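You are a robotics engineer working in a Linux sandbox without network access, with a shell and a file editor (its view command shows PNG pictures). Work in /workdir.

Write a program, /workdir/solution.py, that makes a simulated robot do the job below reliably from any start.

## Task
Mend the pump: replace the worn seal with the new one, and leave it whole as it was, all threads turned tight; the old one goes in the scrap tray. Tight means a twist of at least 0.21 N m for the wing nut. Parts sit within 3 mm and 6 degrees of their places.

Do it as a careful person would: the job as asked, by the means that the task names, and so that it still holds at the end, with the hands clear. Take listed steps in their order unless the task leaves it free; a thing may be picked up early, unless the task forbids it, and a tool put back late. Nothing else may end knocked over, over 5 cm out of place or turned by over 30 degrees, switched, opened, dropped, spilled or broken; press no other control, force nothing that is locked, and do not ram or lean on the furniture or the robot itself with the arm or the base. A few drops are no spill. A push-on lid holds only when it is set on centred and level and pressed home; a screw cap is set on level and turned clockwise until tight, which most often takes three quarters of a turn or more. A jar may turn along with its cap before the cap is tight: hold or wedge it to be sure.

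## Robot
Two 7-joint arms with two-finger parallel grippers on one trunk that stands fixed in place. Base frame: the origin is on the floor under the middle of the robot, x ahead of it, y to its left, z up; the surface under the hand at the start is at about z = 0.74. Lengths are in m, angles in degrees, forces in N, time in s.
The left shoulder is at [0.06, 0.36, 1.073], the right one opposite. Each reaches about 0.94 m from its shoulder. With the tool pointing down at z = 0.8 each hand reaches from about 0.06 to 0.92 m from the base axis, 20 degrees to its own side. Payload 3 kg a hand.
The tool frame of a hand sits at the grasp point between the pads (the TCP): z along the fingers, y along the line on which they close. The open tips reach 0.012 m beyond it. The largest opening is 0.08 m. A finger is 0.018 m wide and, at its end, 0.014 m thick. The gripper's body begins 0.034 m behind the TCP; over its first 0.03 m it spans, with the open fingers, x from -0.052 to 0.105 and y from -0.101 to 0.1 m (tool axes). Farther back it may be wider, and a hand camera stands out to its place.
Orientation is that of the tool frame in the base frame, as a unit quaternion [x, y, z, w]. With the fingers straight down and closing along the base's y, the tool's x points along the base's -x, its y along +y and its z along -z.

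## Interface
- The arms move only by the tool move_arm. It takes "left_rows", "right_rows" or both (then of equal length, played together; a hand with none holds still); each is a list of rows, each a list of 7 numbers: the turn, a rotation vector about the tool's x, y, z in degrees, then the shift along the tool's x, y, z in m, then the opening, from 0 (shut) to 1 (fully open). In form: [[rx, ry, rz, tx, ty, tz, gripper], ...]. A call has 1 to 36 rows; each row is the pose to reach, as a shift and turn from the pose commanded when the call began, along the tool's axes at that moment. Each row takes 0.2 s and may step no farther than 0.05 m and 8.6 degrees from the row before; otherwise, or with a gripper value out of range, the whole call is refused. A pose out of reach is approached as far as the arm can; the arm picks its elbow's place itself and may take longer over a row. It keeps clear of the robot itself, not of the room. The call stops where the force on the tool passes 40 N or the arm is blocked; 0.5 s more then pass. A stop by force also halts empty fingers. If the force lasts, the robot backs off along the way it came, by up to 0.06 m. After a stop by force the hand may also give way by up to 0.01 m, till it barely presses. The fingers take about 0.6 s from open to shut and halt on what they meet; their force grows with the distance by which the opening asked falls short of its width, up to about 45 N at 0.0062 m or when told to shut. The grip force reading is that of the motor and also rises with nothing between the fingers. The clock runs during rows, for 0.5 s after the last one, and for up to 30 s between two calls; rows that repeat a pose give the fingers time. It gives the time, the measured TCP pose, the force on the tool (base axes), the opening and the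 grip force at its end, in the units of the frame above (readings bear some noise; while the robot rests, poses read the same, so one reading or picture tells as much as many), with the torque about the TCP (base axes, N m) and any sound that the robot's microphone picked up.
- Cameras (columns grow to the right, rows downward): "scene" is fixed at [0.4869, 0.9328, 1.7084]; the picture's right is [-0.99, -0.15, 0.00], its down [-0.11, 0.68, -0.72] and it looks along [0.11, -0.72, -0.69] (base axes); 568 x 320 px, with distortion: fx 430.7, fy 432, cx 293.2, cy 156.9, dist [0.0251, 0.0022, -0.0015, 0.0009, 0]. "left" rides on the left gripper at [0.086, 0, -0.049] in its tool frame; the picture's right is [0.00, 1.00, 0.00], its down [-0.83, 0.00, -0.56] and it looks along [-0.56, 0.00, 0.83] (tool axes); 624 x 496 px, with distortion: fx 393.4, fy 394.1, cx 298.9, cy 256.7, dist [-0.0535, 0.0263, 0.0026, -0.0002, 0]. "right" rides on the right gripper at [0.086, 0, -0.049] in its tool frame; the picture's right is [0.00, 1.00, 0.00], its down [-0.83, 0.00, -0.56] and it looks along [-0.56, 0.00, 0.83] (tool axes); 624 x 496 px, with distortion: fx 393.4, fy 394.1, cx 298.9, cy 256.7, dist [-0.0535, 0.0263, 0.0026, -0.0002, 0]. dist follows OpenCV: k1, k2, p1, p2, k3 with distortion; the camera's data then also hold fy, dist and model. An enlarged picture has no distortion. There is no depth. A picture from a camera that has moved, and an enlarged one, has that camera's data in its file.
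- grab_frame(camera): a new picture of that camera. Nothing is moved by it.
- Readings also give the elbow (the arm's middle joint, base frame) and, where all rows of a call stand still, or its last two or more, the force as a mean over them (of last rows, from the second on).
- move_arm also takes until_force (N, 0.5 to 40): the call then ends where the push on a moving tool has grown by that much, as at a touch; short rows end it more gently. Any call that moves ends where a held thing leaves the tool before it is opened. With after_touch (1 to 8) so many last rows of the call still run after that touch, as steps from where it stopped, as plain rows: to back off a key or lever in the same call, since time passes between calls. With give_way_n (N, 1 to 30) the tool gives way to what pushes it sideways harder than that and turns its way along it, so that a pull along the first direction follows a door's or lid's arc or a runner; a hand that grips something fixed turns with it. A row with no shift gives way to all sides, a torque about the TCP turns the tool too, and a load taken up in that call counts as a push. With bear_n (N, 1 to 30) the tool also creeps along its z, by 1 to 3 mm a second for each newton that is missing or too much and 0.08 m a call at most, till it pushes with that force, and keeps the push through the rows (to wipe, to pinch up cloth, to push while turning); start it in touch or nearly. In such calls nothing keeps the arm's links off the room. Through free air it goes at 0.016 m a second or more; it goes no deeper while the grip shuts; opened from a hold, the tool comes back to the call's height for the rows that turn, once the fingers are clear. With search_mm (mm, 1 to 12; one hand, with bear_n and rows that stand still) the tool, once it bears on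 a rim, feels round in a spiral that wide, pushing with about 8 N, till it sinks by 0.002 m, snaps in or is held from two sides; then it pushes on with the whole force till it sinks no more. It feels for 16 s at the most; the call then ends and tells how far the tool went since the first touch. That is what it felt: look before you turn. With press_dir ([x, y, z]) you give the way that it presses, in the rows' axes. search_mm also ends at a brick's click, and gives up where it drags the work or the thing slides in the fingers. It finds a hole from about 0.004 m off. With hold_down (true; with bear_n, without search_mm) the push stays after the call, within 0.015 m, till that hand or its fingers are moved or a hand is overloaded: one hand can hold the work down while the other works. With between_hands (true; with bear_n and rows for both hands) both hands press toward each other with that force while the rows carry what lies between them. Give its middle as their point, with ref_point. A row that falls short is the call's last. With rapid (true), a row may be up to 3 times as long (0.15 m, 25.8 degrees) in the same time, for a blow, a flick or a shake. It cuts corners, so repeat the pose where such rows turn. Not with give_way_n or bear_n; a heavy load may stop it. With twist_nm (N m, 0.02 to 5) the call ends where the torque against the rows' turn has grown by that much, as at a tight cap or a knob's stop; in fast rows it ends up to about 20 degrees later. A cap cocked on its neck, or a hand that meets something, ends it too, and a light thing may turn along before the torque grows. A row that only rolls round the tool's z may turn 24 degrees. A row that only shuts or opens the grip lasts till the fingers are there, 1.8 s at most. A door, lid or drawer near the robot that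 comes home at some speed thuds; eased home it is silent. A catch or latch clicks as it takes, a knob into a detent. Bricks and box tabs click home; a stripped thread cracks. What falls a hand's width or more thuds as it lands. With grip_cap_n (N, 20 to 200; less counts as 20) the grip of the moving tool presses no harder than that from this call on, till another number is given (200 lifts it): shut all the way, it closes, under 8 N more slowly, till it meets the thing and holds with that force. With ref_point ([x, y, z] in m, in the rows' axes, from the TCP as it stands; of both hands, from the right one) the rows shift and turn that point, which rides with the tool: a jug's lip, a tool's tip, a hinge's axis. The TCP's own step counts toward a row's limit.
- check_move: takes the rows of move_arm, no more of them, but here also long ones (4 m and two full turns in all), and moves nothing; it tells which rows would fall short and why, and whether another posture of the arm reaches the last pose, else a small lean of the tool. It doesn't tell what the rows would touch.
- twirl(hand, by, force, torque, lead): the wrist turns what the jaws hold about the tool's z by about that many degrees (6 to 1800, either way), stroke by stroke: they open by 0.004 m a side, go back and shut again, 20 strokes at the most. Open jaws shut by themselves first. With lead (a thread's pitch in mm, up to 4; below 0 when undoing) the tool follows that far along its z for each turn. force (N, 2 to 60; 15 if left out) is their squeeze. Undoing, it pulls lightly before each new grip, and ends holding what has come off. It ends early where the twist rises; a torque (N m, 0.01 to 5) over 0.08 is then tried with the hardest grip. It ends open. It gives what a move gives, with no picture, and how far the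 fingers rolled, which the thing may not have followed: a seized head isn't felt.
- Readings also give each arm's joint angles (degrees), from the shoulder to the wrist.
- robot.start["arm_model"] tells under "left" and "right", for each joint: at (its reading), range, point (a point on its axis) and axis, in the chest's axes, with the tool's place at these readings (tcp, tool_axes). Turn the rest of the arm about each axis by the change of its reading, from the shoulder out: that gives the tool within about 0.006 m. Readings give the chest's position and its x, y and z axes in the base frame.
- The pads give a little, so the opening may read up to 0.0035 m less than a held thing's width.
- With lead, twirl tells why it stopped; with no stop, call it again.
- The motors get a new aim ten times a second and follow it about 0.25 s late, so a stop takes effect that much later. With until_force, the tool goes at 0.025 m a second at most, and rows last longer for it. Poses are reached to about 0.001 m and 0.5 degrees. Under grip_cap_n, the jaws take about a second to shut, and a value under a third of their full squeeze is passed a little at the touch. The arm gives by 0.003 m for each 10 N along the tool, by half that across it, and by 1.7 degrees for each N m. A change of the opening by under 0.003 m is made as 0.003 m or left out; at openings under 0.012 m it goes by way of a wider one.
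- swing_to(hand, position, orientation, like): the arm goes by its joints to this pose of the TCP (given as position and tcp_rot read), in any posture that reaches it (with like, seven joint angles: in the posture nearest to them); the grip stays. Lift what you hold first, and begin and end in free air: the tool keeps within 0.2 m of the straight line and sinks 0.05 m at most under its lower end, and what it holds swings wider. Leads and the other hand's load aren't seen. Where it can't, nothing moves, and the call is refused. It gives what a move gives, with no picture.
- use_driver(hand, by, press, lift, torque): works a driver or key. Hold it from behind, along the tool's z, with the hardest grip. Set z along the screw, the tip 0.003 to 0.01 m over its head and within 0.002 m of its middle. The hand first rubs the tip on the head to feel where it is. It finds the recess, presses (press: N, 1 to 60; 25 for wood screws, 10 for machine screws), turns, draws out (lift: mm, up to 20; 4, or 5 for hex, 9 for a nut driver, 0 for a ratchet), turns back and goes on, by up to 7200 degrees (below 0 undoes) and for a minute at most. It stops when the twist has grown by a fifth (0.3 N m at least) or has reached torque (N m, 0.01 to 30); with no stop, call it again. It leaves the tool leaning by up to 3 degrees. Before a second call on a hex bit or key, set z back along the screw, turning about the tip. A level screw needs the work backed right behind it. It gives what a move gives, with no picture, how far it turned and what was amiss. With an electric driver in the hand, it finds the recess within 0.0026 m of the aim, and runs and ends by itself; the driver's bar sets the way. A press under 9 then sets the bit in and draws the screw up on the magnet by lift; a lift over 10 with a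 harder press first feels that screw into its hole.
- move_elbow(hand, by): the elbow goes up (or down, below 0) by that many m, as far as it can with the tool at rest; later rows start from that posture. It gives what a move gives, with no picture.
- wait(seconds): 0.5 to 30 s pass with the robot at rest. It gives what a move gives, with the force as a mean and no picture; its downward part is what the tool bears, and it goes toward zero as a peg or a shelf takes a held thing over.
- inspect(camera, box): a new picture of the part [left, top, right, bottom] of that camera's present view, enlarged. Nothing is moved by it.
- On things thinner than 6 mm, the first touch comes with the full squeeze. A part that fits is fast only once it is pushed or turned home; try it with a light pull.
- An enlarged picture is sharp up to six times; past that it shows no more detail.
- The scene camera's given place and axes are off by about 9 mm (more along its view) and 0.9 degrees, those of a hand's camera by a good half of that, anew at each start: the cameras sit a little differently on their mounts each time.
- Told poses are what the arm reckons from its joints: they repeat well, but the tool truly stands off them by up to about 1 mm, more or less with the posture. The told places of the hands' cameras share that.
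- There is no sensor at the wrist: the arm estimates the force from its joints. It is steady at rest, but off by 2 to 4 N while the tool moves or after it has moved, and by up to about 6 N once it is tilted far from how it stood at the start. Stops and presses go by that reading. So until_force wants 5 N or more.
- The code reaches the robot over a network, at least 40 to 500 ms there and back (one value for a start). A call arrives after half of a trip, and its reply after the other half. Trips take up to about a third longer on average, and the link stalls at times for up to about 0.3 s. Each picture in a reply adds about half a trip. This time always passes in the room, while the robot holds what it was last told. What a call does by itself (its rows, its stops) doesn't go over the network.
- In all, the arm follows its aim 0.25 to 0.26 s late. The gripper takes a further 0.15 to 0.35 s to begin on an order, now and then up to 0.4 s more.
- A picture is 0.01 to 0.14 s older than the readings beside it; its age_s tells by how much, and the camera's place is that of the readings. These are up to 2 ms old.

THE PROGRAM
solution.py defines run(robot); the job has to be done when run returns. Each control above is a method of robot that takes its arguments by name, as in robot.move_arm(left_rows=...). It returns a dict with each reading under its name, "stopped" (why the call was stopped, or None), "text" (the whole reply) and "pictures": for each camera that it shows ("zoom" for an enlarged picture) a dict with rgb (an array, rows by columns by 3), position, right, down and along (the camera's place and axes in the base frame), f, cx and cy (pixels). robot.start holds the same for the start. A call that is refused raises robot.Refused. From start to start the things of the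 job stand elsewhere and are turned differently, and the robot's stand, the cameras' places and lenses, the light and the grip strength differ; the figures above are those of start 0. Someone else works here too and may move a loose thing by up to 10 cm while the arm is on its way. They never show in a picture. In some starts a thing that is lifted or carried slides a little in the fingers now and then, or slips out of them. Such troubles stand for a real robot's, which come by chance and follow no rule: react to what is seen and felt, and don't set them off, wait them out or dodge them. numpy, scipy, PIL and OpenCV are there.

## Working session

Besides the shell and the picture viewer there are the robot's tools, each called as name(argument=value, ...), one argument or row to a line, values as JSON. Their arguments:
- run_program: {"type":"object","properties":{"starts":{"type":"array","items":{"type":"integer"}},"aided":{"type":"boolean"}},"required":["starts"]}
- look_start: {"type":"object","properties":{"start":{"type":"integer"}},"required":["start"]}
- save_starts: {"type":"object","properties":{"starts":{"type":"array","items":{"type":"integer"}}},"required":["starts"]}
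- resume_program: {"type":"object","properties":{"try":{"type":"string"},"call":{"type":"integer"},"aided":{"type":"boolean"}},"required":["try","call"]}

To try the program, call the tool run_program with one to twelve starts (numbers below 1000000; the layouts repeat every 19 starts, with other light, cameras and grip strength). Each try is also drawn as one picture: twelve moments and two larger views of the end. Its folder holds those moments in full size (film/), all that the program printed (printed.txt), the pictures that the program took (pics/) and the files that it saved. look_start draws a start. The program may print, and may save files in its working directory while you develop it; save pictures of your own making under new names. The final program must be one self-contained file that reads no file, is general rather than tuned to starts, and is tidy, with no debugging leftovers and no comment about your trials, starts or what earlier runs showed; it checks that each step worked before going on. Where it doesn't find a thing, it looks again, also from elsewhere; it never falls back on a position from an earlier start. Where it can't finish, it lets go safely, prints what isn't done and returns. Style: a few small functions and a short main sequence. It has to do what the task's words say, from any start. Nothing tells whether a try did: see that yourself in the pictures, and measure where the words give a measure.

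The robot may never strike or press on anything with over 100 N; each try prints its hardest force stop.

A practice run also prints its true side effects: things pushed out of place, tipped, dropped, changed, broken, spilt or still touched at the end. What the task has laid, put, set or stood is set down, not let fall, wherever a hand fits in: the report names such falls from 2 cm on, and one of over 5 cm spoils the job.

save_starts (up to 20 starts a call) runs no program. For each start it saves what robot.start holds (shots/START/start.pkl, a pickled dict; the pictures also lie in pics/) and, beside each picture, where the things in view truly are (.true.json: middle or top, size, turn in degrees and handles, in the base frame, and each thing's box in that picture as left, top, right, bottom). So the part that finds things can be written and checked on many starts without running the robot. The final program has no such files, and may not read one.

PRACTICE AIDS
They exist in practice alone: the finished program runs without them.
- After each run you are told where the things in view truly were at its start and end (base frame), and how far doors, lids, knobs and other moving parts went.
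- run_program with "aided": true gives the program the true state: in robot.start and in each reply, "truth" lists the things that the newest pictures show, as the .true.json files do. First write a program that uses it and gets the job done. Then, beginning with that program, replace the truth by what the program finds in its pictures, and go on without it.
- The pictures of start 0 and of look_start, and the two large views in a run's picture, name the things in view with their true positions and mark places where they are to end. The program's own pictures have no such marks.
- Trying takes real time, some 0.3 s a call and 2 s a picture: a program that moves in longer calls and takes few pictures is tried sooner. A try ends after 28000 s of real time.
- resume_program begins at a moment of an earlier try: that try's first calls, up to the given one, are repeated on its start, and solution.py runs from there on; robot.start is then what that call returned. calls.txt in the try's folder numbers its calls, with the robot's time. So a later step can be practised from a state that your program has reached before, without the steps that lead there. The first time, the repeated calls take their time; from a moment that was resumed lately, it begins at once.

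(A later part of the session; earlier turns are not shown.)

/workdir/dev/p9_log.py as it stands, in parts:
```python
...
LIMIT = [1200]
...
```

run_program(
  starts=[454,462,463,464,465,466,467,468,469,470,471,472],
  aided=true,
)

```text
start 454: the program ran to its end; ended at 1086 s after 413 calls; force stops 0; side effects: none; picture: runs/058_start454/film.png
truly, at the start (base frame, m): new seal middle [0.801, -0.073, 0.747], turned -151.0 degrees; three eared casing middle [0.776, 0.11, 0.823], turned -90.0 degrees; wing nut middle [0.826, 0.11, 0.826], turned -90.0 degrees; wing nut middle [0.753, 0.156, 0.826], turned -90.0 degrees; wing nut middle [0.753, 0.064, 0.826], turned -90.0 degrees; scrap top [0.69, -0.092, 0.744], turned -100.0 degrees; scrap tray middle [0.69, -0.092, 0.751], turned -100.0 degrees
truly, at the end (base frame, m): new seal middle [0.775, 0.11, 0.796], turned -37.0 degrees; three eared casing middle [0.776, 0.11, 0.823], turned -90.0 degrees; wing nut middle [0.826, 0.11, 0.826], turned -41.0 degrees; wing nut middle [0.753, 0.156, 0.826], turned 51.0 degrees; wing nut middle [0.753, 0.064, 0.826], turned 36.0 degrees; worn seal middle [0.692, -0.091, 0.751], turned -82.0 degrees; scrap top [0.69, -0.092, 0.744], turned -100.0 degrees
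411 The pump is mended and the worn seal is in the tray.

start 462: the program ran to its end; ended at 1039 s after 443 calls; force stops 0; side effects: none; picture: runs/058_start462/film.png
truly, at the start (base frame, m): new seal middle [0.67, 0.148, 0.747], turned -25.0 degrees; three eared casing middle [0.626, 0.06, 0.823], turned -90.0 degrees; impeller retainer middle [0.625, 0.06, 0.828], turned -90.0 degrees; wing nut middle [0.676, 0.06, 0.826], turned -90.0 degrees; wing nut middle [0.603, 0.106, 0.826], turned -90.0 degrees; wing nut middle [0.603, 0.014, 0.826], turned -90.0 degrees; scrap top [0.602, -0.1, 0.744], turned -124.0 degrees; scrap tray middle [0.602, -0.1, 0.751], turned -124.0 degrees; leaflet middle [0.876, -0.073, 0.873], turned -80.0 degrees
truly, at the end (base frame, m): new seal middle [0.625, 0.06, 0.796], turned 60.0 degrees; three eared casing middle [0.626, 0.06, 0.823], turned -90.0 degrees; impeller retainer middle [0.625, 0.06, 0.828], turned -94.0 degrees; wing nut middle [0.676, 0.06, 0.826], turned -27.0 degrees; wing nut middle [0.603, 0.106, 0.826], turned 49.0 degrees; wing nut middle [0.603, 0.014, 0.826], turned 36.0 degrees; worn seal middle [0.6, -0.099, 0.751], turned -107.0 degrees; scrap top [0.602, -0.1, 0.744], turned -124.0 degrees
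150 Trying again: the impeller left the fingers
190 found impeller [625.  60. 812.] tilt 1 in 40 calls TRUE [0.625, 0.06, 0.812] yaw -86.0 tilt 0
441 The pump is mended and the worn seal is in the tray.

start 463: the program ran to its end; ended at 1086 s after 405 calls; force stops 1, the hardest at 40 N; side effects: none; picture: runs/058_start463/film.png
truly, at the start (base frame, m): new seal middle [0.772, 0.233, 0.747], turned 15.0 degrees; three eared casing middle [0.726, 0.11, 0.823], turned -90.0 degrees; wing nut middle [0.776, 0.11, 0.826], turned -90.0 degrees; wing nut middle [0.703, 0.156, 0.826], turned -90.0 degrees; wing nut middle [0.703, 0.064, 0.826], turned -90.0 degrees; scrap top [0.785, -0.14, 0.744], turned -90.0 degrees; scrap tray middle [0.785, -0.14, 0.751], turned -90.0 degrees
truly, at the end (base frame, m): new seal middle [0.725, 0.11, 0.796], turned 70.0 degrees; three eared casing middle [0.726, 0.11, 0.823], turned -90.0 degrees; wing nut middle [0.776, 0.11, 0.826], turned -36.0 degrees; wing nut middle [0.703, 0.156, 0.826], turned 46.0 degrees; wing nut middle [0.703, 0.064, 0.826], turned 25.0 degrees; worn seal middle [0.786, -0.139, 0.751], turned -87.0 degrees; scrap top [0.785, -0.14, 0.744], turned -90.0 degrees
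403 The pump is mended and the worn seal is in the tray.

start 464: the program ran to its end; ended at 1007 s after 407 calls; force stops 1, the hardest at 40 N; side effects: none; picture: runs/058_start464/film.png
truly, at the start (base frame, m): new seal middle [0.677, -0.128, 0.747], turned 56.0 degrees; three eared casing middle [0.726, 0.01, 0.823], turned -90.0 degrees; wing nut middle [0.776, 0.01, 0.826], turned -90.0 degrees; wing nut middle [0.703, 0.056, 0.826], turned -90.0 degrees; wing nut middle [0.703, -0.036, 0.826], turned -90.0 degrees; scrap top [0.785, -0.24, 0.744], turned -90.0 degrees
truly, at the end (base frame, m): new seal middle [0.725, 0.01, 0.796], turned 20.0 degrees; three eared casing middle [0.727, 0.01, 0.823], turned -90.0 degrees; wing nut middle [0.776, 0.01, 0.826], turned -32.0 degrees; wing nut middle [0.703, 0.056, 0.826], turned 43.0 degrees; wing nut middle [0.703, -0.036, 0.826], turned 38.0 degrees; worn seal middle [0.787, -0.238, 0.751], turned -84.0 degrees; scrap top [0.785, -0.24, 0.744], turned -90.0 degrees
405 The pump is mended and the worn seal is in the tray.

start 465: the program ran to its end; ended at 1020 s after 403 calls; force stops 0; side effects: none; picture: runs/058_start465/film.png
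truly, at the start (base frame, m): new seal middle [0.667, 0.271, 0.747], turned -58.0 degrees; three eared casing middle [0.626, 0.11, 0.823], turned -90.0 degrees; impeller retainer middle [0.625, 0.11, 0.828], turned -90.0 degrees; wing nut middle [0.676, 0.11, 0.826], turned -90.0 degrees; wing nut middle [0.603, 0.156, 0.826], turned -90.0 degrees; wing nut middle [0.603, 0.064, 0.826], turned -90.0 degrees; scrap top [0.613, -0.048, 0.744], turned 125.0 degrees; scrap tray middle [0.613, -0.048, 0.751], turned 125.0 degrees; leaflet middle [0.888, -0.016, 0.873], turned -93.0 degrees
truly, at the end (base frame, m): new seal middle [0.625, 0.11, 0.796], turned -63.0 degrees; three eared casing middle [0.626, 0.11, 0.823], turned -90.0 degrees; impeller retainer middle [0.625, 0.11, 0.828], turned -93.0 degrees; wing nut middle [0.676, 0.11, 0.826], turned -35.0 degrees; wing nut middle [0.603, 0.156, 0.826], turned 41.0 degrees; wing nut middle [0.603, 0.064, 0.826], turned -15.0 degrees; worn seal middle [0.615, -0.046, 0.751], turned -108.0 degrees; scrap top [0.613, -0.048, 0.744], turned 125.0 degrees
401 The pump is mended and the worn seal is in the tray.

start 466: the program ran to its end; ended at 1110 s after 409 calls; force stops 1, the hardest at 40 N; side effects: none; picture: runs/058_start466/film.png
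truly, at the start (base frame, m): new seal middle [0.543, -0.044, 0.747], turned 39.0 degrees; three eared casing middle [0.726, 0.06, 0.823], turned -90.0 degrees; wing nut middle [0.776, 0.06, 0.826], turned -90.0 degrees; wing nut middle [0.703, 0.106, 0.826], turned -90.0 degrees; wing nut middle [0.703, 0.014, 0.826], turned -90.0 degrees; scrap top [0.749, -0.166, 0.744], turned 164.0 degrees; scrap tray middle [0.749, -0.166, 0.751], turned 164.0 degrees
truly, at the end (base frame, m): new seal middle [0.725, 0.06, 0.796], turned 34.0 degrees; three eared casing middle [0.727, 0.06, 0.823], turned -90.0 degrees; wing nut middle [0.776, 0.06, 0.826], turned -37.0 degrees; wing nut middle [0.703, 0.106, 0.826], turned 40.0 degrees; wing nut middle [0.703, 0.014, 0.826], turned 15.0 degrees; worn seal middle [0.748, -0.165, 0.751], turned -88.0 degrees; scrap top [0.749, -0.166, 0.744], turned 164.0 degrees
407 The pump is mended and the worn seal is in the tray.

start 467: the program ran to its end; ended at 999 s after 393 calls; force stops 0; side effects: none; picture: runs/058_start467/film.png
truly, at the start (base frame, m): new seal middle [0.657, 0.157, 0.747], turned 103.0 degrees; three eared casing middle [0.726, 0.01, 0.823], turned -90.0 degrees; impeller retainer middle [0.725, 0.01, 0.828], turned -90.0 degrees; wing nut middle [0.776, 0.01, 0.826], turned -90.0 degrees; wing nut middle [0.703, 0.056, 0.826], turned -90.0 degrees; wing nut middle [0.703, -0.036, 0.826], turned -90.0 degrees; scrap top [0.601, -0.11, 0.744], turned -14.0 degrees; scrap tray middle [0.601, -0.11, 0.751], turned -14.0 degrees
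truly, at the end (base frame, m): new seal middle [0.725, 0.01, 0.796], turned 97.0 degrees; three eared casing middle [0.726, 0.01, 0.823], turned -89.0 degrees; impeller retainer middle [0.725, 0.01, 0.828], turned -91.0 degrees; wing nut middle [0.776, 0.01, 0.826], turned -32.0 degrees; wing nut middle [0.703, 0.056, 0.826], turned 36.0 degrees; wing nut middle [0.703, -0.036, 0.826], turned 30.0 degrees; worn seal middle [0.598, -0.108, 0.751], turned -94.0 degrees; scrap top [0.601, -0.11, 0.744], turned -14.0 degrees
391 The pump is mended and the worn seal is in the tray.

start 468: the program ran to its end; ended at 1005 s after 406 calls; force stops 0; side effects: none; picture: runs/058_start468/film.png
truly, at the start (base frame, m): new seal middle [0.655, -0.117, 0.747], turned -174.0 degrees; three eared casing middle [0.676, 0.01, 0.823], turned -90.0 degrees; wing nut middle [0.726, 0.01, 0.826], turned -90.0 degrees; wing nut middle [0.653, 0.056, 0.826], turned -90.0 degrees; wing nut middle [0.653, -0.036, 0.826], turned -90.0 degrees; scrap top [0.735, -0.24, 0.744], turned -90.0 degrees; scrap tray middle [0.735, -0.24, 0.751], turned -90.0 degrees
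truly, at the end (base frame, m): new seal middle [0.675, 0.01, 0.796], turned -135.0 degrees; three eared casing middle [0.676, 0.01, 0.823], turned -90.0 degrees; wing nut middle [0.726, 0.01, 0.826], turned -45.0 degrees; wing nut middle [0.653, 0.056, 0.826], turned 45.0 degrees; wing nut middle [0.653, -0.036, 0.826], turned 26.0 degrees; worn seal middle [0.738, -0.241, 0.751], turned -85.0 degrees; scrap top [0.735, -0.24, 0.744], turned -90.0 degrees
404 The pump is mended and the worn seal is in the tray.

start 469: the program ran to its end; ended at 1070 s after 427 calls; force stops 0; side effects: none; picture: runs/058_start469/film.png
truly, at the start (base frame, m): new seal middle [0.609, 0.214, 0.747], turned 60.0 degrees; three eared casing middle [0.626, 0.06, 0.823], turned -90.0 degrees; impeller retainer middle [0.625, 0.06, 0.828], turned -90.0 degrees; wing nut middle [0.676, 0.06, 0.826], turned -90.0 degrees; wing nut middle [0.603, 0.106, 0.826], turned -90.0 degrees; wing nut middle [0.603, 0.014, 0.826], turned -90.0 degrees; scrap top [0.685, -0.19, 0.744], turned -90.0 degrees; scrap tray middle [0.685, -0.19, 0.751], turned -90.0 degrees; leaflet middle [0.851, 0.148, 0.873], turned -82.0 degrees
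truly, at the end (base frame, m): new seal middle [0.625, 0.06, 0.796], turned 137.0 degrees; three eared casing middle [0.626, 0.06, 0.823], turned -90.0 degrees; impeller retainer middle [0.625, 0.06, 0.828], turned -89.0 degrees; wing nut middle [0.676, 0.06, 0.826], turned -25.0 degrees; wing nut middle [0.603, 0.106, 0.826], turned 49.0 degrees; wing nut middle [0.603, 0.014, 0.826], turned 35.0 degrees; worn seal middle [0.686, -0.19, 0.751], turned -86.0 degrees; scrap top [0.685, -0.19, 0.744], turned -90.0 degrees
186 Trying again: the new seal is not where it was
203 found new seal [573. 168. 747.] tilt 0 in 17 calls TRUE [0.573, 0.168, 0.747] yaw 60.0 tilt 0
425 The pump is mended and the worn seal is in the tray.

start 470: the program ran to its end; ended at 1003 s after 413 calls; force stops 0; side effects: none; picture: runs/058_start470/film.png
truly, at the start (base frame, m): new seal middle [0.607, 0.007, 0.747], turned 66.0 degrees; three eared casing middle [0.626, 0.16, 0.823], turned -90.0 degrees; impeller retainer middle [0.625, 0.16, 0.828], turned -90.0 degrees; wing nut middle [0.676, 0.16, 0.826], turned -90.0 degrees; wing nut middle [0.603, 0.206, 0.826], turned -90.0 degrees; wing nut middle [0.603, 0.114, 0.826], turned -90.0 degrees; scrap top [0.685, -0.09, 0.744], turned -90.0 degrees; scrap tray middle [0.685, -0.09, 0.751], turned -90.0 degrees
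truly, at the end (base frame, m): new seal middle [0.625, 0.159, 0.796], turned 76.0 degrees; three eared casing middle [0.626, 0.16, 0.823], turned -90.0 degrees; impeller retainer middle [0.625, 0.16, 0.828], turned -93.0 degrees; wing nut middle [0.676, 0.16, 0.826], turned -42.0 degrees; wing nut middle [0.603, 0.206, 0.826], turned 40.0 degrees; wing nut middle [0.603, 0.114, 0.826], turned 22.0 degrees; worn seal middle [0.688, -0.089, 0.751], turned -83.0 degrees; scrap top [0.685, -0.09, 0.744], turned -90.0 degrees
411 The pump is mended and the worn seal is in the tray.

start 471: the program ran to its end; ended at 1163 s after 441 calls; force stops 0; side effects: none; picture: runs/058_start471/film.png
truly, at the start (base frame, m): new seal middle [0.805, -0.002, 0.747], turned 128.0 degrees; three eared casing middle [0.726, 0.11, 0.823], turned -90.0 degrees; impeller retainer middle [0.725, 0.11, 0.828], turned -90.0 degrees; wing nut middle [0.776, 0.11, 0.826], turned -90.0 degrees; wing nut middle [0.703, 0.156, 0.826], turned -90.0 degrees; wing nut middle [0.703, 0.064, 0.826], turned -90.0 degrees; scrap top [0.785, -0.14, 0.744], turned -90.0 degrees
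truly, at the end (base frame, m): new seal middle [0.725, 0.11, 0.796], turned -75.0 degrees; three eared casing middle [0.727, 0.11, 0.823], turned -90.0 degrees; impeller retainer middle [0.725, 0.11, 0.828], turned -80.0 degrees; wing nut middle [0.776, 0.11, 0.826], turned -37.0 degrees; wing nut middle [0.703, 0.156, 0.826], turned 35.0 degrees; wing nut middle [0.703, 0.064, 0.826], turned 34.0 degrees; worn seal middle [0.788, -0.139, 0.751], turned -93.0 degrees; scrap top [0.785, -0.14, 0.744], turned -90.0 degrees
226 Trying again: the retainer is not where it was
241 found retainer [632. 187. 746.] tilt 0 in 15 calls TRUE [0.631, 0.186, 0.747] yaw -85.0 tilt 0
439 The pump is mended and the worn seal is in the tray.

start 472: the program ran to its end; ended at 1050 s after 413 calls; force stops 0; side effects: none; picture: runs/058_start472/film.png
truly, at the start (base frame, m): new seal middle [0.719, -0.047, 0.747], turned -134.0 degrees; three eared casing middle [0.676, 0.11, 0.823], turned -90.0 degrees; impeller retainer middle [0.675, 0.11, 0.828], turned -90.0 degrees; wing nut middle [0.726, 0.11, 0.826], turned -90.0 degrees; wing nut middle [0.653, 0.156, 0.826], turned -90.0 degrees; wing nut middle [0.653, 0.064, 0.826], turned -90.0 degrees; scrap top [0.735, -0.14, 0.744], turned -90.0 degrees; scrap tray middle [0.735, -0.14, 0.751], turned -90.0 degrees
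truly, at the end (base frame, m): new seal middle [0.675, 0.11, 0.796], turned -80.0 degrees; three eared casing middle [0.676, 0.11, 0.823], turned -90.0 degrees; impeller retainer middle [0.675, 0.11, 0.828], turned -94.0 degrees; wing nut middle [0.726, 0.11, 0.826], turned -32.0 degrees; wing nut middle [0.653, 0.156, 0.826], turned 32.0 degrees; wing nut middle [0.653, 0.064, 0.826], turned 17.0 degrees; worn seal middle [0.738, -0.137, 0.751], turned -83.0 degrees; scrap top [0.735, -0.14, 0.744], turned -90.0 degrees
411 The pump is mended and the worn seal is in the tray.
```

```bash
cd /workdir/dev; ls /workdir/runs/058_start465; grep "tighten" /workdir/runs/058_start465/log.txt | cut -c1-200
```

```text
calls.txt
film
film.png
log.pkl
log.txt
pics
printed.txt
solution.py
  283 743s l settle<tighten n2 [0.6764 0.1093 0.8607] [  0.    0.  -12.1] F [1.3, 0.2, 1.8] Tz -0.02 gap 0.0172  
  285 746s l lower<tighten n8 [0.6766 0.1094 0.8409] [  0.    0.  -12.1] F [0.7, -0.5, 2.4] Tz 0.03 gap 0.0172  
  286 748s l grip<tighten n2 [0.6767 0.1097 0.841 ] [ -0.   -0.1 -12.5] F [-0.1, 0.3, 3.3] Tz -0.04 gap 0.002  
  287 748s l tighten<screw_on n2 [0.6767 0.1097 0.841 ] [ -0.   -0.2 -16.7] F [0.9, 1.0, 4.2] Tz 0.19 gap 0.0023  
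  288 750s l tighten<screw_on n2 [0.6766 0.1096 0.841 ] [ -0.1  -0.1 -21.8] F [3.4, -3.4, 1.7] Tz 0.38 gap 0.0023  
  289 751s l tighten<screw_on n2 [0.6766 0.1096 0.841 ] [ -0.2  -0.2 -26.5] F [1.9, -1.1, 1.7] Tz 0.25 gap 0.0023  
  290 752s l tighten<screw_on n2 [0.6766 0.1095 0.841 ] [ -0.3  -0.2 -31.4] F [-1.3, -0.3, 1.3] Tz 0.47 gap 0.0023  
  291 753s l tighten<screw_on n2 [0.6766 0.1095 0.8411] [  0.1  -0.1 -36.4] F [-1.4, -1.0, 2.1] Tz 0.48 gap 0.0027  
  292 754s l tighten<screw_on n2 [0.6765 0.1095 0.8411] [ -0.1   0.  -41.4] F [1.0, -0.9, 2.9] Tz 0.61 gap 0.0035  
  294 756s l let_go<tighten n3 [0.6763 0.1094 0.891 ] [ -0.1   0.  -42.5] F [-0.6, -1.6, 1.6] Tz -0.06 gap 0.0164  
  336 874s l settle<tighten n2 [0.6031 0.0635 0.8604] [ 0.1 -0.2  3.9] F [0.6, 1.8, 1.9] Tz 0.01 gap 0.016  
  338 877s l lower<tighten n8 [0.6038 0.0633 0.8407] [ 0.1 -0.2  4.4] F [0.8, 0.3, 1.7] Tz -0.23 gap 0.016  
  339 878s l grip<tighten n2 [0.6038 0.0636 0.8407] [ 0.1 -0.2  4.7] F [1.6, 1.1, 1.3] Tz -0.07 gap 0.002  
  340 880s l tighten<screw_on n2 [0.6038 0.0636 0.8407] [ 0.2 -0.1  0.2] F [-1.3, 2.1, 2.9] Tz 0.34 gap 0.0023  
  341 881s l tighten<screw_on n2 [0.6038 0.0636 0.8407] [ 0.2 -0.  -4.6] F [-2.5, 1.4, 3.6] Tz 0.37 gap 0.0023  
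  342 882s l tighten<screw_on n2 [0.6039 0.0636 0.8407] [ 0.1 -0.  -9.8] F [-1.4, 0.1, 3.2] Tz 0.37 gap 0.0023  
  343 883s l tighten<screw_on n2 [0.6038 0.0635 0.8407] [ -0.   -0.1 -14.6] F [-2.5, -1.4, 2.9] Tz 0.55 gap 0.0027  
  344 884s l tighten<screw_on n2 [0.6038 0.0636 0.8408] [  0.1  -0.2 -19.5] F [-0.1, -1.0, 2.6] Tz 0.56 gap 0.0027  
  346 886s l let_go<tighten n3 [0.6037 0.0632 0.8907] [ -0.2   0.2 -20.5] F [-1.0, -0.8, -0.4] Tz -0.2 gap 0.0168  
  389 1000s l settle<tighten n3 [0.6041 0.1568 0.8596] [ 0.1 -0.1 63.8] F [-0.7, -1.2, 1.7] Tz -0.05 gap 0.0172  
  391 1003s l lower<tighten n8 [0.6037 0.1554 0.8408] [ 0.  0. 64.] F [-1.6, -0.8, 2.4] Tz -0.01 gap 0.0172  
  392 1005s l grip<tighten n2 [0.6033 0.1557 0.8407] [ 0.1  0.1 64.1] F [-4.6, -1.7, 1.5] Tz 0.14 gap 0.002  
  393 1006s l tighten<screw_on n2 [0.6033 0.1557 0.8407] [ 0.1  0.2 59.5] F [-3.7, -1.7, 1.8] Tz 0.37 gap 0.0023  
  394 1007s l tighten<screw_on n2 [0.6033 0.1557 0.8407] [ 0.   0.4 54.7] F [-3.6, -3.0, 0.2] Tz 0.28 gap 0.0023  
  395 1008s l tighten<screw_on n2 [0.6033 0.1557 0.8407] [ 0.   0.3 50.1] F [-4.0, -4.2, 0.4] Tz 0.43 gap 0.0023  
  396 1009s l tighten<screw_on n2 [0.6032 0.1558 0.8407] [ 0.1  0.  45.1] F [-2.8, -4.2, 3.3] Tz 0.48 gap 0.0027  
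  397 1010s l tighten<screw_on n2 [0.6033 0.1557 0.8408] [-0.2  0.2 39.9] F [-1.2, -2.4, 3.6] Tz 0.45 gap 0.0027  
  398 1011s l tighten<screw_on n2 [0.6032 0.1559 0.8409] [-0.4  0.  35.2] F [0.1, -2.4, 2.7] Tz 0.52 gap 0.0035  
  400 1014s l let_go<tighten n3 [0.604  0.1564 0.891 ] [ 0.1  0.1 33.8] F [0.3, 0.6, -0.4] Tz -0.21 gap 0.016  
```

View /workdir/runs/058_start465/film.png

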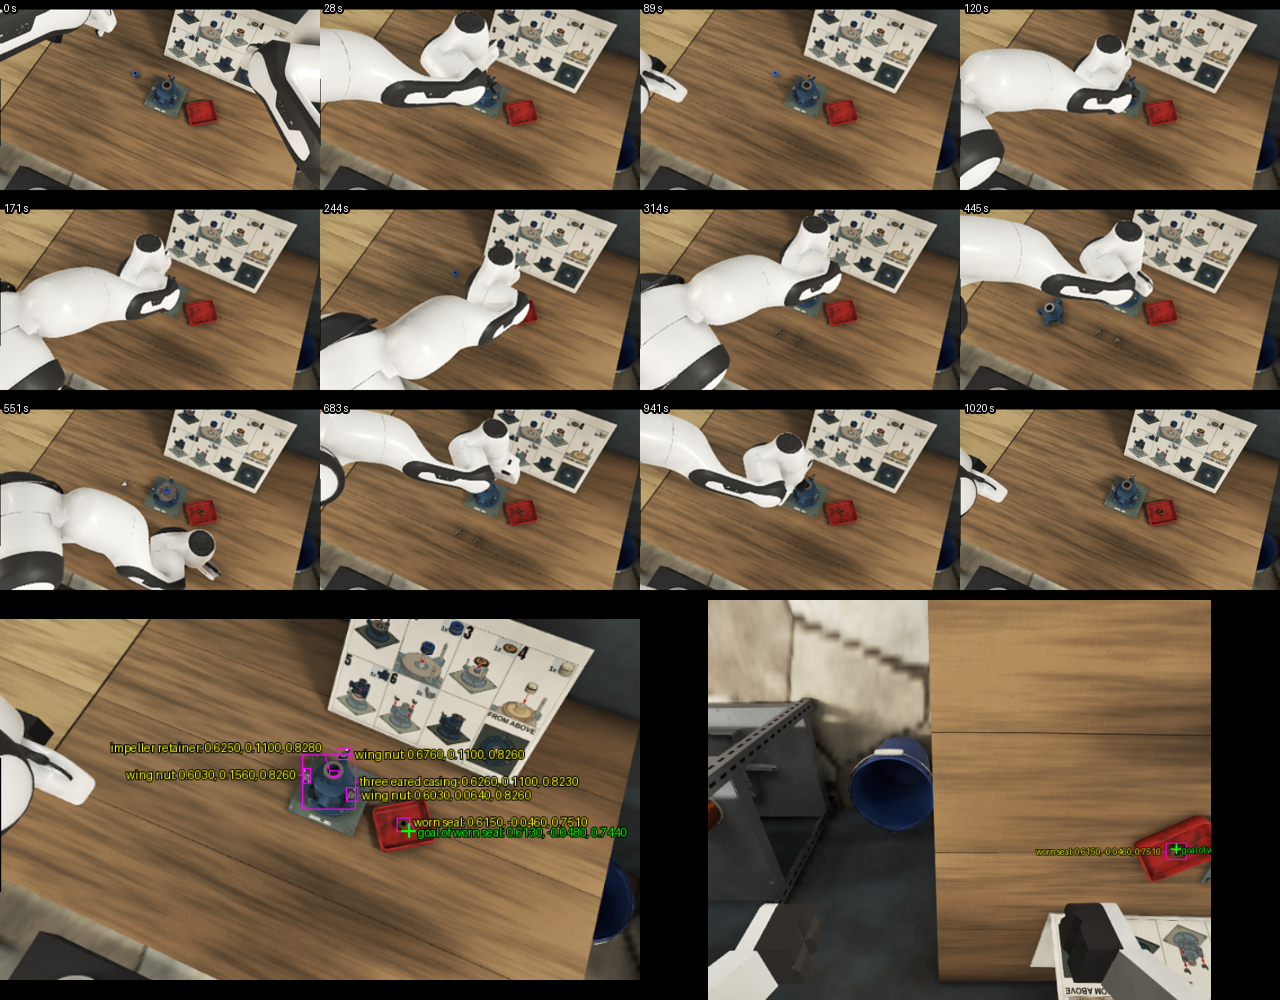

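run_program(
  starts=[473,474,475,476,477,478,479,480,481,482,483,484],
  aided=true,
)

```text
start 473: the program ran to its end; ended at 1121 s after 438 calls; force stops 0; side effects: none; picture: runs/059_start473/film.png
truly, at the start (base frame, m): new seal middle [0.801, -0.073, 0.747], turned -151.0 degrees; three eared casing middle [0.776, 0.11, 0.823], turned -90.0 degrees; wing nut middle [0.826, 0.11, 0.826], turned -90.0 degrees; wing nut middle [0.753, 0.156, 0.826], turned -90.0 degrees; wing nut middle [0.753, 0.064, 0.826], turned -90.0 degrees; scrap top [0.69, -0.092, 0.744], turned -100.0 degrees; scrap tray middle [0.69, -0.092, 0.751], turned -100.0 degrees
truly, at the end (base frame, m): new seal middle [0.775, 0.109, 0.796], turned -36.0 degrees; three eared casing middle [0.776, 0.11, 0.823], turned -90.0 degrees; wing nut middle [0.826, 0.11, 0.826], turned -33.0 degrees; wing nut middle [0.753, 0.156, 0.826], turned 43.0 degrees; wing nut middle [0.753, 0.064, 0.826], turned 33.0 degrees; worn seal middle [0.689, -0.092, 0.751], turned -83.0 degrees; scrap top [0.69, -0.092, 0.744], turned -100.0 degrees
217 Trying again: the impeller left the fingers
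232 found impeller [514.  91. 749.] tilt 0 in 15 calls TRUE [0.514, 0.091, 0.749] yaw -89.0 tilt 0
436 The pump is mended and the worn seal is in the tray.

start 474: the program ran to its end; ended at 1170 s after 473 calls; force stops 0; side effects: none; picture: runs/059_start474/film.png
truly, at the start (base frame, m): new seal middle [0.712, 0.161, 0.747], turned -147.0 degrees; three eared casing middle [0.626, 0.11, 0.823], turned -90.0 degrees; impeller retainer middle [0.625, 0.11, 0.828], turned -90.0 degrees; wing nut middle [0.676, 0.11, 0.826], turned -90.0 degrees; wing nut middle [0.603, 0.156, 0.826], turned -90.0 degrees; wing nut middle [0.603, 0.064, 0.826], turned -90.0 degrees; scrap top [0.6, -0.091, 0.744], turned 92.0 degrees; scrap tray middle [0.6, -0.091, 0.751], turned 92.0 degrees; leaflet middle [0.88, 0.183, 0.873], turned -80.0 degrees
truly, at the end (base frame, m): new seal middle [0.625, 0.11, 0.796], turned -168.0 degrees; three eared casing middle [0.626, 0.11, 0.823], turned -90.0 degrees; impeller retainer middle [0.625, 0.11, 0.828], turned -92.0 degrees; wing nut middle [0.676, 0.11, 0.826], turned -43.0 degrees; wing nut middle [0.603, 0.156, 0.826], turned 25.0 degrees; wing nut middle [0.603, 0.064, 0.826], turned -160.0 degrees; worn seal middle [0.598, -0.093, 0.751], turned -86.0 degrees; scrap top [0.6, -0.091, 0.744], turned 92.0 degrees
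86 Trying again: the wing nut 2 left the fingers
107 found wing nut 2 [441.  54. 746.] tilt 118 in 21 calls TRUE [0.44, 0.054, 0.745] yaw -66.0 tilt 119
148 found wing nut 2 [446.  48. 748.] tilt 0 in 27 calls TRUE [0.446, 0.048, 0.748] yaw -150.0 tilt 0
471 The pump is mended and the worn seal is in the tray.

start 475: the program ran to its end; ended at 1099 s after 400 calls; force stops 0; side effects: none; picture: runs/059_start475/film.png
truly, at the start (base frame, m): new seal middle [0.571, -0.064, 0.747], turned 117.0 degrees; three eared casing middle [0.676, 0.16, 0.823], turned -90.0 degrees; impeller retainer middle [0.675, 0.16, 0.828], turned -90.0 degrees; wing nut middle [0.726, 0.16, 0.826], turned -90.0 degrees; wing nut middle [0.653, 0.206, 0.826], turned -90.0 degrees; wing nut middle [0.653, 0.114, 0.826], turned -90.0 degrees; scrap top [0.723, 0.007, 0.744], turned -88.0 degrees; scrap tray middle [0.723, 0.007, 0.751], turned -88.0 degrees
truly, at the end (base frame, m): three eared casing middle [0.676, 0.16, 0.823], turned -90.0 degrees; impeller retainer middle [0.675, 0.16, 0.828], turned -95.0 degrees; wing nut middle [0.726, 0.16, 0.826], turned -29.0 degrees; wing nut middle [0.653, 0.206, 0.826], turned 33.0 degrees; wing nut middle [0.653, 0.114, 0.826], turned 25.0 degrees; worn seal middle [0.723, 0.008, 0.751], turned -89.0 degrees; scrap top [0.723, 0.007, 0.744], turned -88.0 degrees
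398 The pump is mended and the worn seal is in the tray.

start 476: the program ran to its end; ended at 998 s after 427 calls; force stops 0; side effects: none; picture: runs/059_start476/film.png
truly, at the start (base frame, m): new seal middle [0.744, 0.272, 0.747], turned 35.0 degrees; three eared casing middle [0.776, 0.16, 0.823], turned -90.0 degrees; impeller retainer middle [0.775, 0.16, 0.828], turned -90.0 degrees; wing nut middle [0.826, 0.16, 0.826], turned -90.0 degrees; wing nut middle [0.753, 0.206, 0.826], turned -90.0 degrees; wing nut middle [0.753, 0.114, 0.826], turned -90.0 degrees; scrap top [0.673, 0.028, 0.744], turned -44.0 degrees; scrap tray middle [0.673, 0.028, 0.751], turned -44.0 degrees
truly, at the end (base frame, m): new seal middle [0.775, 0.159, 0.796], turned 12.0 degrees; three eared casing middle [0.776, 0.16, 0.823], turned -90.0 degrees; impeller retainer middle [0.775, 0.16, 0.828], turned -93.0 degrees; wing nut middle [0.826, 0.16, 0.826], turned -24.0 degrees; wing nut middle [0.753, 0.206, 0.826], turned 42.0 degrees; wing nut middle [0.753, 0.114, 0.826], turned 26.0 degrees; worn seal middle [0.672, 0.029, 0.751], turned -76.0 degrees; scrap top [0.673, 0.028, 0.744], turned -44.0 degrees
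168 Trying again: the new seal is not where it was
195 found new seal [717. 346. 747.] tilt 0 in 27 calls TRUE [0.717, 0.347, 0.747] yaw 37.0 tilt 0
425 The pump is mended and the worn seal is in the tray.

start 477: the program ran to its end; ended at 1023 s after 427 calls; force stops 0; side effects: none; picture: runs/059_start477/film.png
truly, at the start (base frame, m): new seal middle [0.735, 0.166, 0.747], turned -3.0 degrees; three eared casing middle [0.626, 0.21, 0.823], turned -90.0 degrees; wing nut middle [0.676, 0.21, 0.826], turned -90.0 degrees; wing nut middle [0.603, 0.256, 0.826], turned -90.0 degrees; wing nut middle [0.603, 0.164, 0.826], turned -90.0 degrees; scrap top [0.685, -0.04, 0.744], turned -90.0 degrees; scrap tray middle [0.685, -0.04, 0.751], turned -90.0 degrees; leaflet middle [0.899, 0.115, 0.873], turned -85.0 degrees
truly, at the end (base frame, m): new seal middle [0.625, 0.21, 0.796], turned -39.0 degrees; three eared casing middle [0.626, 0.209, 0.823], turned -90.0 degrees; wing nut middle [0.676, 0.21, 0.826], turned -32.0 degrees; wing nut middle [0.603, 0.256, 0.826], turned 52.0 degrees; wing nut middle [0.603, 0.164, 0.826], turned 30.0 degrees; worn seal middle [0.687, -0.039, 0.751], turned -88.0 degrees; scrap top [0.685, -0.04, 0.744], turned -90.0 degrees
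154 Trying again: the impeller left the fingers
183 found impeller [566. 313. 749.] tilt 0 in 29 calls TRUE [0.566, 0.313, 0.749] yaw -83.0 tilt 0
425 The pump is mended and the worn seal is in the tray.

start 478: the program ran to its end; ended at 1028 s after 403 calls; force stops 0; side effects: none; picture: runs/059_start478/film.png
truly, at the start (base frame, m): new seal middle [0.814, 0.094, 0.747], turned 124.0 degrees; three eared casing middle [0.676, 0.11, 0.823], turned -90.0 degrees; impeller retainer middle [0.675, 0.11, 0.828], turned -90.0 degrees; wing nut middle [0.726, 0.11, 0.826], turned -90.0 degrees; wing nut middle [0.653, 0.156, 0.826], turned -90.0 degrees; wing nut middle [0.653, 0.064, 0.826], turned -90.0 degrees; scrap top [0.57, -0.021, 0.744], turned -33.0 degrees; scrap tray middle [0.57, -0.021, 0.751], turned -33.0 degrees
truly, at the end (base frame, m): new seal middle [0.675, 0.109, 0.796], turned 149.0 degrees; three eared casing middle [0.676, 0.11, 0.823], turned -89.0 degrees; impeller retainer middle [0.675, 0.11, 0.828], turned -94.0 degrees; wing nut middle [0.726, 0.11, 0.826], turned -19.0 degrees; wing nut middle [0.653, 0.156, 0.826], turned 32.0 degrees; wing nut middle [0.653, 0.064, 0.826], turned 26.0 degrees; worn seal middle [0.573, -0.02, 0.751], turned -97.0 degrees; scrap top [0.57, -0.021, 0.744], turned -33.0 degrees
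401 The pump is mended and the worn seal is in the tray.

start 479: the program ran to its end; ended at 953 s after 393 calls; force stops 0; side effects: none; picture: runs/059_start479/film.png
truly, at the start (base frame, m): new seal middle [0.691, -0.028, 0.747], turned 32.0 degrees; three eared casing middle [0.676, 0.16, 0.823], turned -90.0 degrees; wing nut middle [0.726, 0.16, 0.826], turned -90.0 degrees; wing nut middle [0.653, 0.206, 0.826], turned -90.0 degrees; wing nut middle [0.653, 0.114, 0.826], turned -90.0 degrees; scrap top [0.548, 0.119, 0.744], turned 92.0 degrees; scrap tray middle [0.548, 0.119, 0.751], turned 92.0 degrees; leaflet middle [0.894, 0.183, 0.873], turned -89.0 degrees
truly, at the end (base frame, m): new seal middle [0.675, 0.16, 0.796], turned 31.0 degrees; three eared casing middle [0.675, 0.16, 0.823], turned -90.0 degrees; wing nut middle [0.726, 0.16, 0.826], turned -32.0 degrees; wing nut middle [0.653, 0.206, 0.826], turned 46.0 degrees; wing nut middle [0.653, 0.114, 0.826], turned 37.0 degrees; scrap top [0.548, 0.119, 0.744], turned 92.0 degrees
391 The pump is mended and the worn seal is in the tray.

start 480: the program ran to its end; ended at 950 s after 396 calls; force stops 0; side effects: none; picture: runs/059_start480/film.png
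truly, at the start (base frame, m): new seal middle [0.511, 0.159, 0.747], turned 53.0 degrees; three eared casing middle [0.626, 0.21, 0.823], turned -90.0 degrees; wing nut middle [0.676, 0.21, 0.826], turned -90.0 degrees; wing nut middle [0.603, 0.256, 0.826], turned -90.0 degrees; wing nut middle [0.603, 0.164, 0.826], turned -90.0 degrees; scrap top [0.62, -0.009, 0.744], turned 46.0 degrees; scrap tray middle [0.62, -0.009, 0.751], turned 46.0 degrees; leaflet middle [0.887, 0.101, 0.873], turned -99.0 degrees
truly, at the end (base frame, m): new seal middle [0.625, 0.21, 0.796], turned 48.0 degrees; three eared casing middle [0.626, 0.21, 0.823], turned -90.0 degrees; wing nut middle [0.676, 0.21, 0.826], turned -47.0 degrees; wing nut middle [0.603, 0.256, 0.826], turned 48.0 degrees; wing nut middle [0.603, 0.164, 0.826], turned 18.0 degrees; worn seal middle [0.622, -0.007, 0.751], turned -102.0 degrees; scrap top [0.62, -0.009, 0.744], turned 46.0 degrees
394 The pump is mended and the worn seal is in the tray.

start 481: the program ran to its end; ended at 958 s after 391 calls; force stops 1, the hardest at 40 N; side effects: none; picture: runs/059_start481/film.png
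truly, at the start (base frame, m): new seal middle [0.67, 0.148, 0.747], turned -25.0 degrees; three eared casing middle [0.626, 0.06, 0.823], turned -90.0 degrees; impeller retainer middle [0.625, 0.06, 0.828], turned -90.0 degrees; wing nut middle [0.676, 0.06, 0.826], turned -90.0 degrees; wing nut middle [0.603, 0.106, 0.826], turned -90.0 degrees; wing nut middle [0.603, 0.014, 0.826], turned -90.0 degrees; scrap top [0.602, -0.1, 0.744], turned -124.0 degrees; scrap tray middle [0.602, -0.1, 0.751], turned -124.0 degrees; leaflet middle [0.876, -0.073, 0.873], turned -80.0 degrees
truly, at the end (base frame, m): new seal middle [0.625, 0.059, 0.796], turned 46.0 degrees; three eared casing middle [0.626, 0.061, 0.823], turned -90.0 degrees; wing nut middle [0.676, 0.06, 0.826], turned -28.0 degrees; wing nut middle [0.603, 0.106, 0.826], turned 43.0 degrees; wing nut middle [0.603, 0.014, 0.826], turned 32.0 degrees; worn seal middle [0.601, -0.099, 0.751], turned -110.0 degrees; scrap top [0.602, -0.1, 0.744], turned -124.0 degrees
389 The pump is mended and the worn seal is in the tray.

start 482: the program ran to its end; ended at 1019 s after 418 calls; force stops 0; side effects: none; picture: runs/059_start482/film.png
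truly, at the start (base frame, m): new seal middle [0.772, 0.233, 0.747], turned 15.0 degrees; three eared casing middle [0.726, 0.11, 0.823], turned -90.0 degrees; wing nut middle [0.776, 0.11, 0.826], turned -90.0 degrees; wing nut middle [0.703, 0.156, 0.826], turned -90.0 degrees; wing nut middle [0.703, 0.064, 0.826], turned -90.0 degrees; scrap top [0.785, -0.14, 0.744], turned -90.0 degrees; scrap tray middle [0.785, -0.14, 0.751], turned -90.0 degrees
truly, at the end (base frame, m): new seal middle [0.725, 0.11, 0.796], turned 70.0 degrees; three eared casing middle [0.726, 0.11, 0.823], turned -89.0 degrees; wing nut middle [0.776, 0.11, 0.826], turned -38.0 degrees; wing nut middle [0.703, 0.156, 0.826], turned 40.0 degrees; wing nut middle [0.703, 0.064, 0.826], turned 24.0 degrees; worn seal middle [0.788, -0.139, 0.751], turned -95.0 degrees; scrap top [0.785, -0.14, 0.744], turned -90.0 degrees
416 The pump is mended and the worn seal is in the tray.

start 483: the program ran to its end; ended at 1049 s after 425 calls; force stops 0; side effects: none; picture: runs/059_start483/film.png
truly, at the start (base frame, m): new seal middle [0.677, -0.128, 0.747], turned 56.0 degrees; three eared casing middle [0.726, 0.01, 0.823], turned -90.0 degrees; wing nut middle [0.776, 0.01, 0.826], turned -90.0 degrees; wing nut middle [0.703, 0.056, 0.826], turned -90.0 degrees; wing nut middle [0.703, -0.036, 0.826], turned -90.0 degrees; scrap top [0.785, -0.24, 0.744], turned -90.0 degrees
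truly, at the end (base frame, m): new seal middle [0.725, 0.01, 0.796], turned 21.0 degrees; three eared casing middle [0.726, 0.01, 0.823], turned -89.0 degrees; wing nut middle [0.776, 0.01, 0.826], turned -27.0 degrees; wing nut middle [0.703, 0.056, 0.826], turned 45.0 degrees; wing nut middle [0.703, -0.036, 0.826], turned 34.0 degrees; worn seal middle [0.788, -0.239, 0.751], turned -94.0 degrees; scrap top [0.785, -0.24, 0.744], turned -90.0 degrees
168 Trying again: the worn seal is not where it was
182 found worn seal [392.  13. 748.] tilt 0 in 14 calls TRUE [0.391, 0.014, 0.747] yaw -95.0 tilt 0
423 The pump is mended and the worn seal is in the tray.

start 484: the program ran to its end; ended at 1054 s after 393 calls; force stops 0; side effects: none; picture: runs/059_start484/film.png
truly, at the start (base frame, m): new seal middle [0.667, 0.271, 0.747], turned -58.0 degrees; three eared casing middle [0.626, 0.11, 0.823], turned -90.0 degrees; wing nut middle [0.676, 0.11, 0.826], turned -90.0 degrees; wing nut middle [0.603, 0.156, 0.826], turned -90.0 degrees; wing nut middle [0.603, 0.064, 0.826], turned -90.0 degrees; scrap top [0.613, -0.048, 0.744], turned 125.0 degrees; scrap tray middle [0.613, -0.048, 0.751], turned 125.0 degrees; leaflet middle [0.888, -0.016, 0.873], turned -93.0 degrees
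truly, at the end (base frame, m): new seal middle [0.625, 0.11, 0.796], turned -63.0 degrees; three eared casing middle [0.626, 0.11, 0.823], turned -90.0 degrees; wing nut middle [0.676, 0.11, 0.826], turned -36.0 degrees; wing nut middle [0.603, 0.156, 0.826], turned 41.0 degrees; wing nut middle [0.603, 0.064, 0.826], turned 25.0 degrees; worn seal middle [0.613, -0.045, 0.751], turned -115.0 degrees; scrap top [0.613, -0.048, 0.744], turned 125.0 degrees
391 The pump is mended and the worn seal is in the tray.
```

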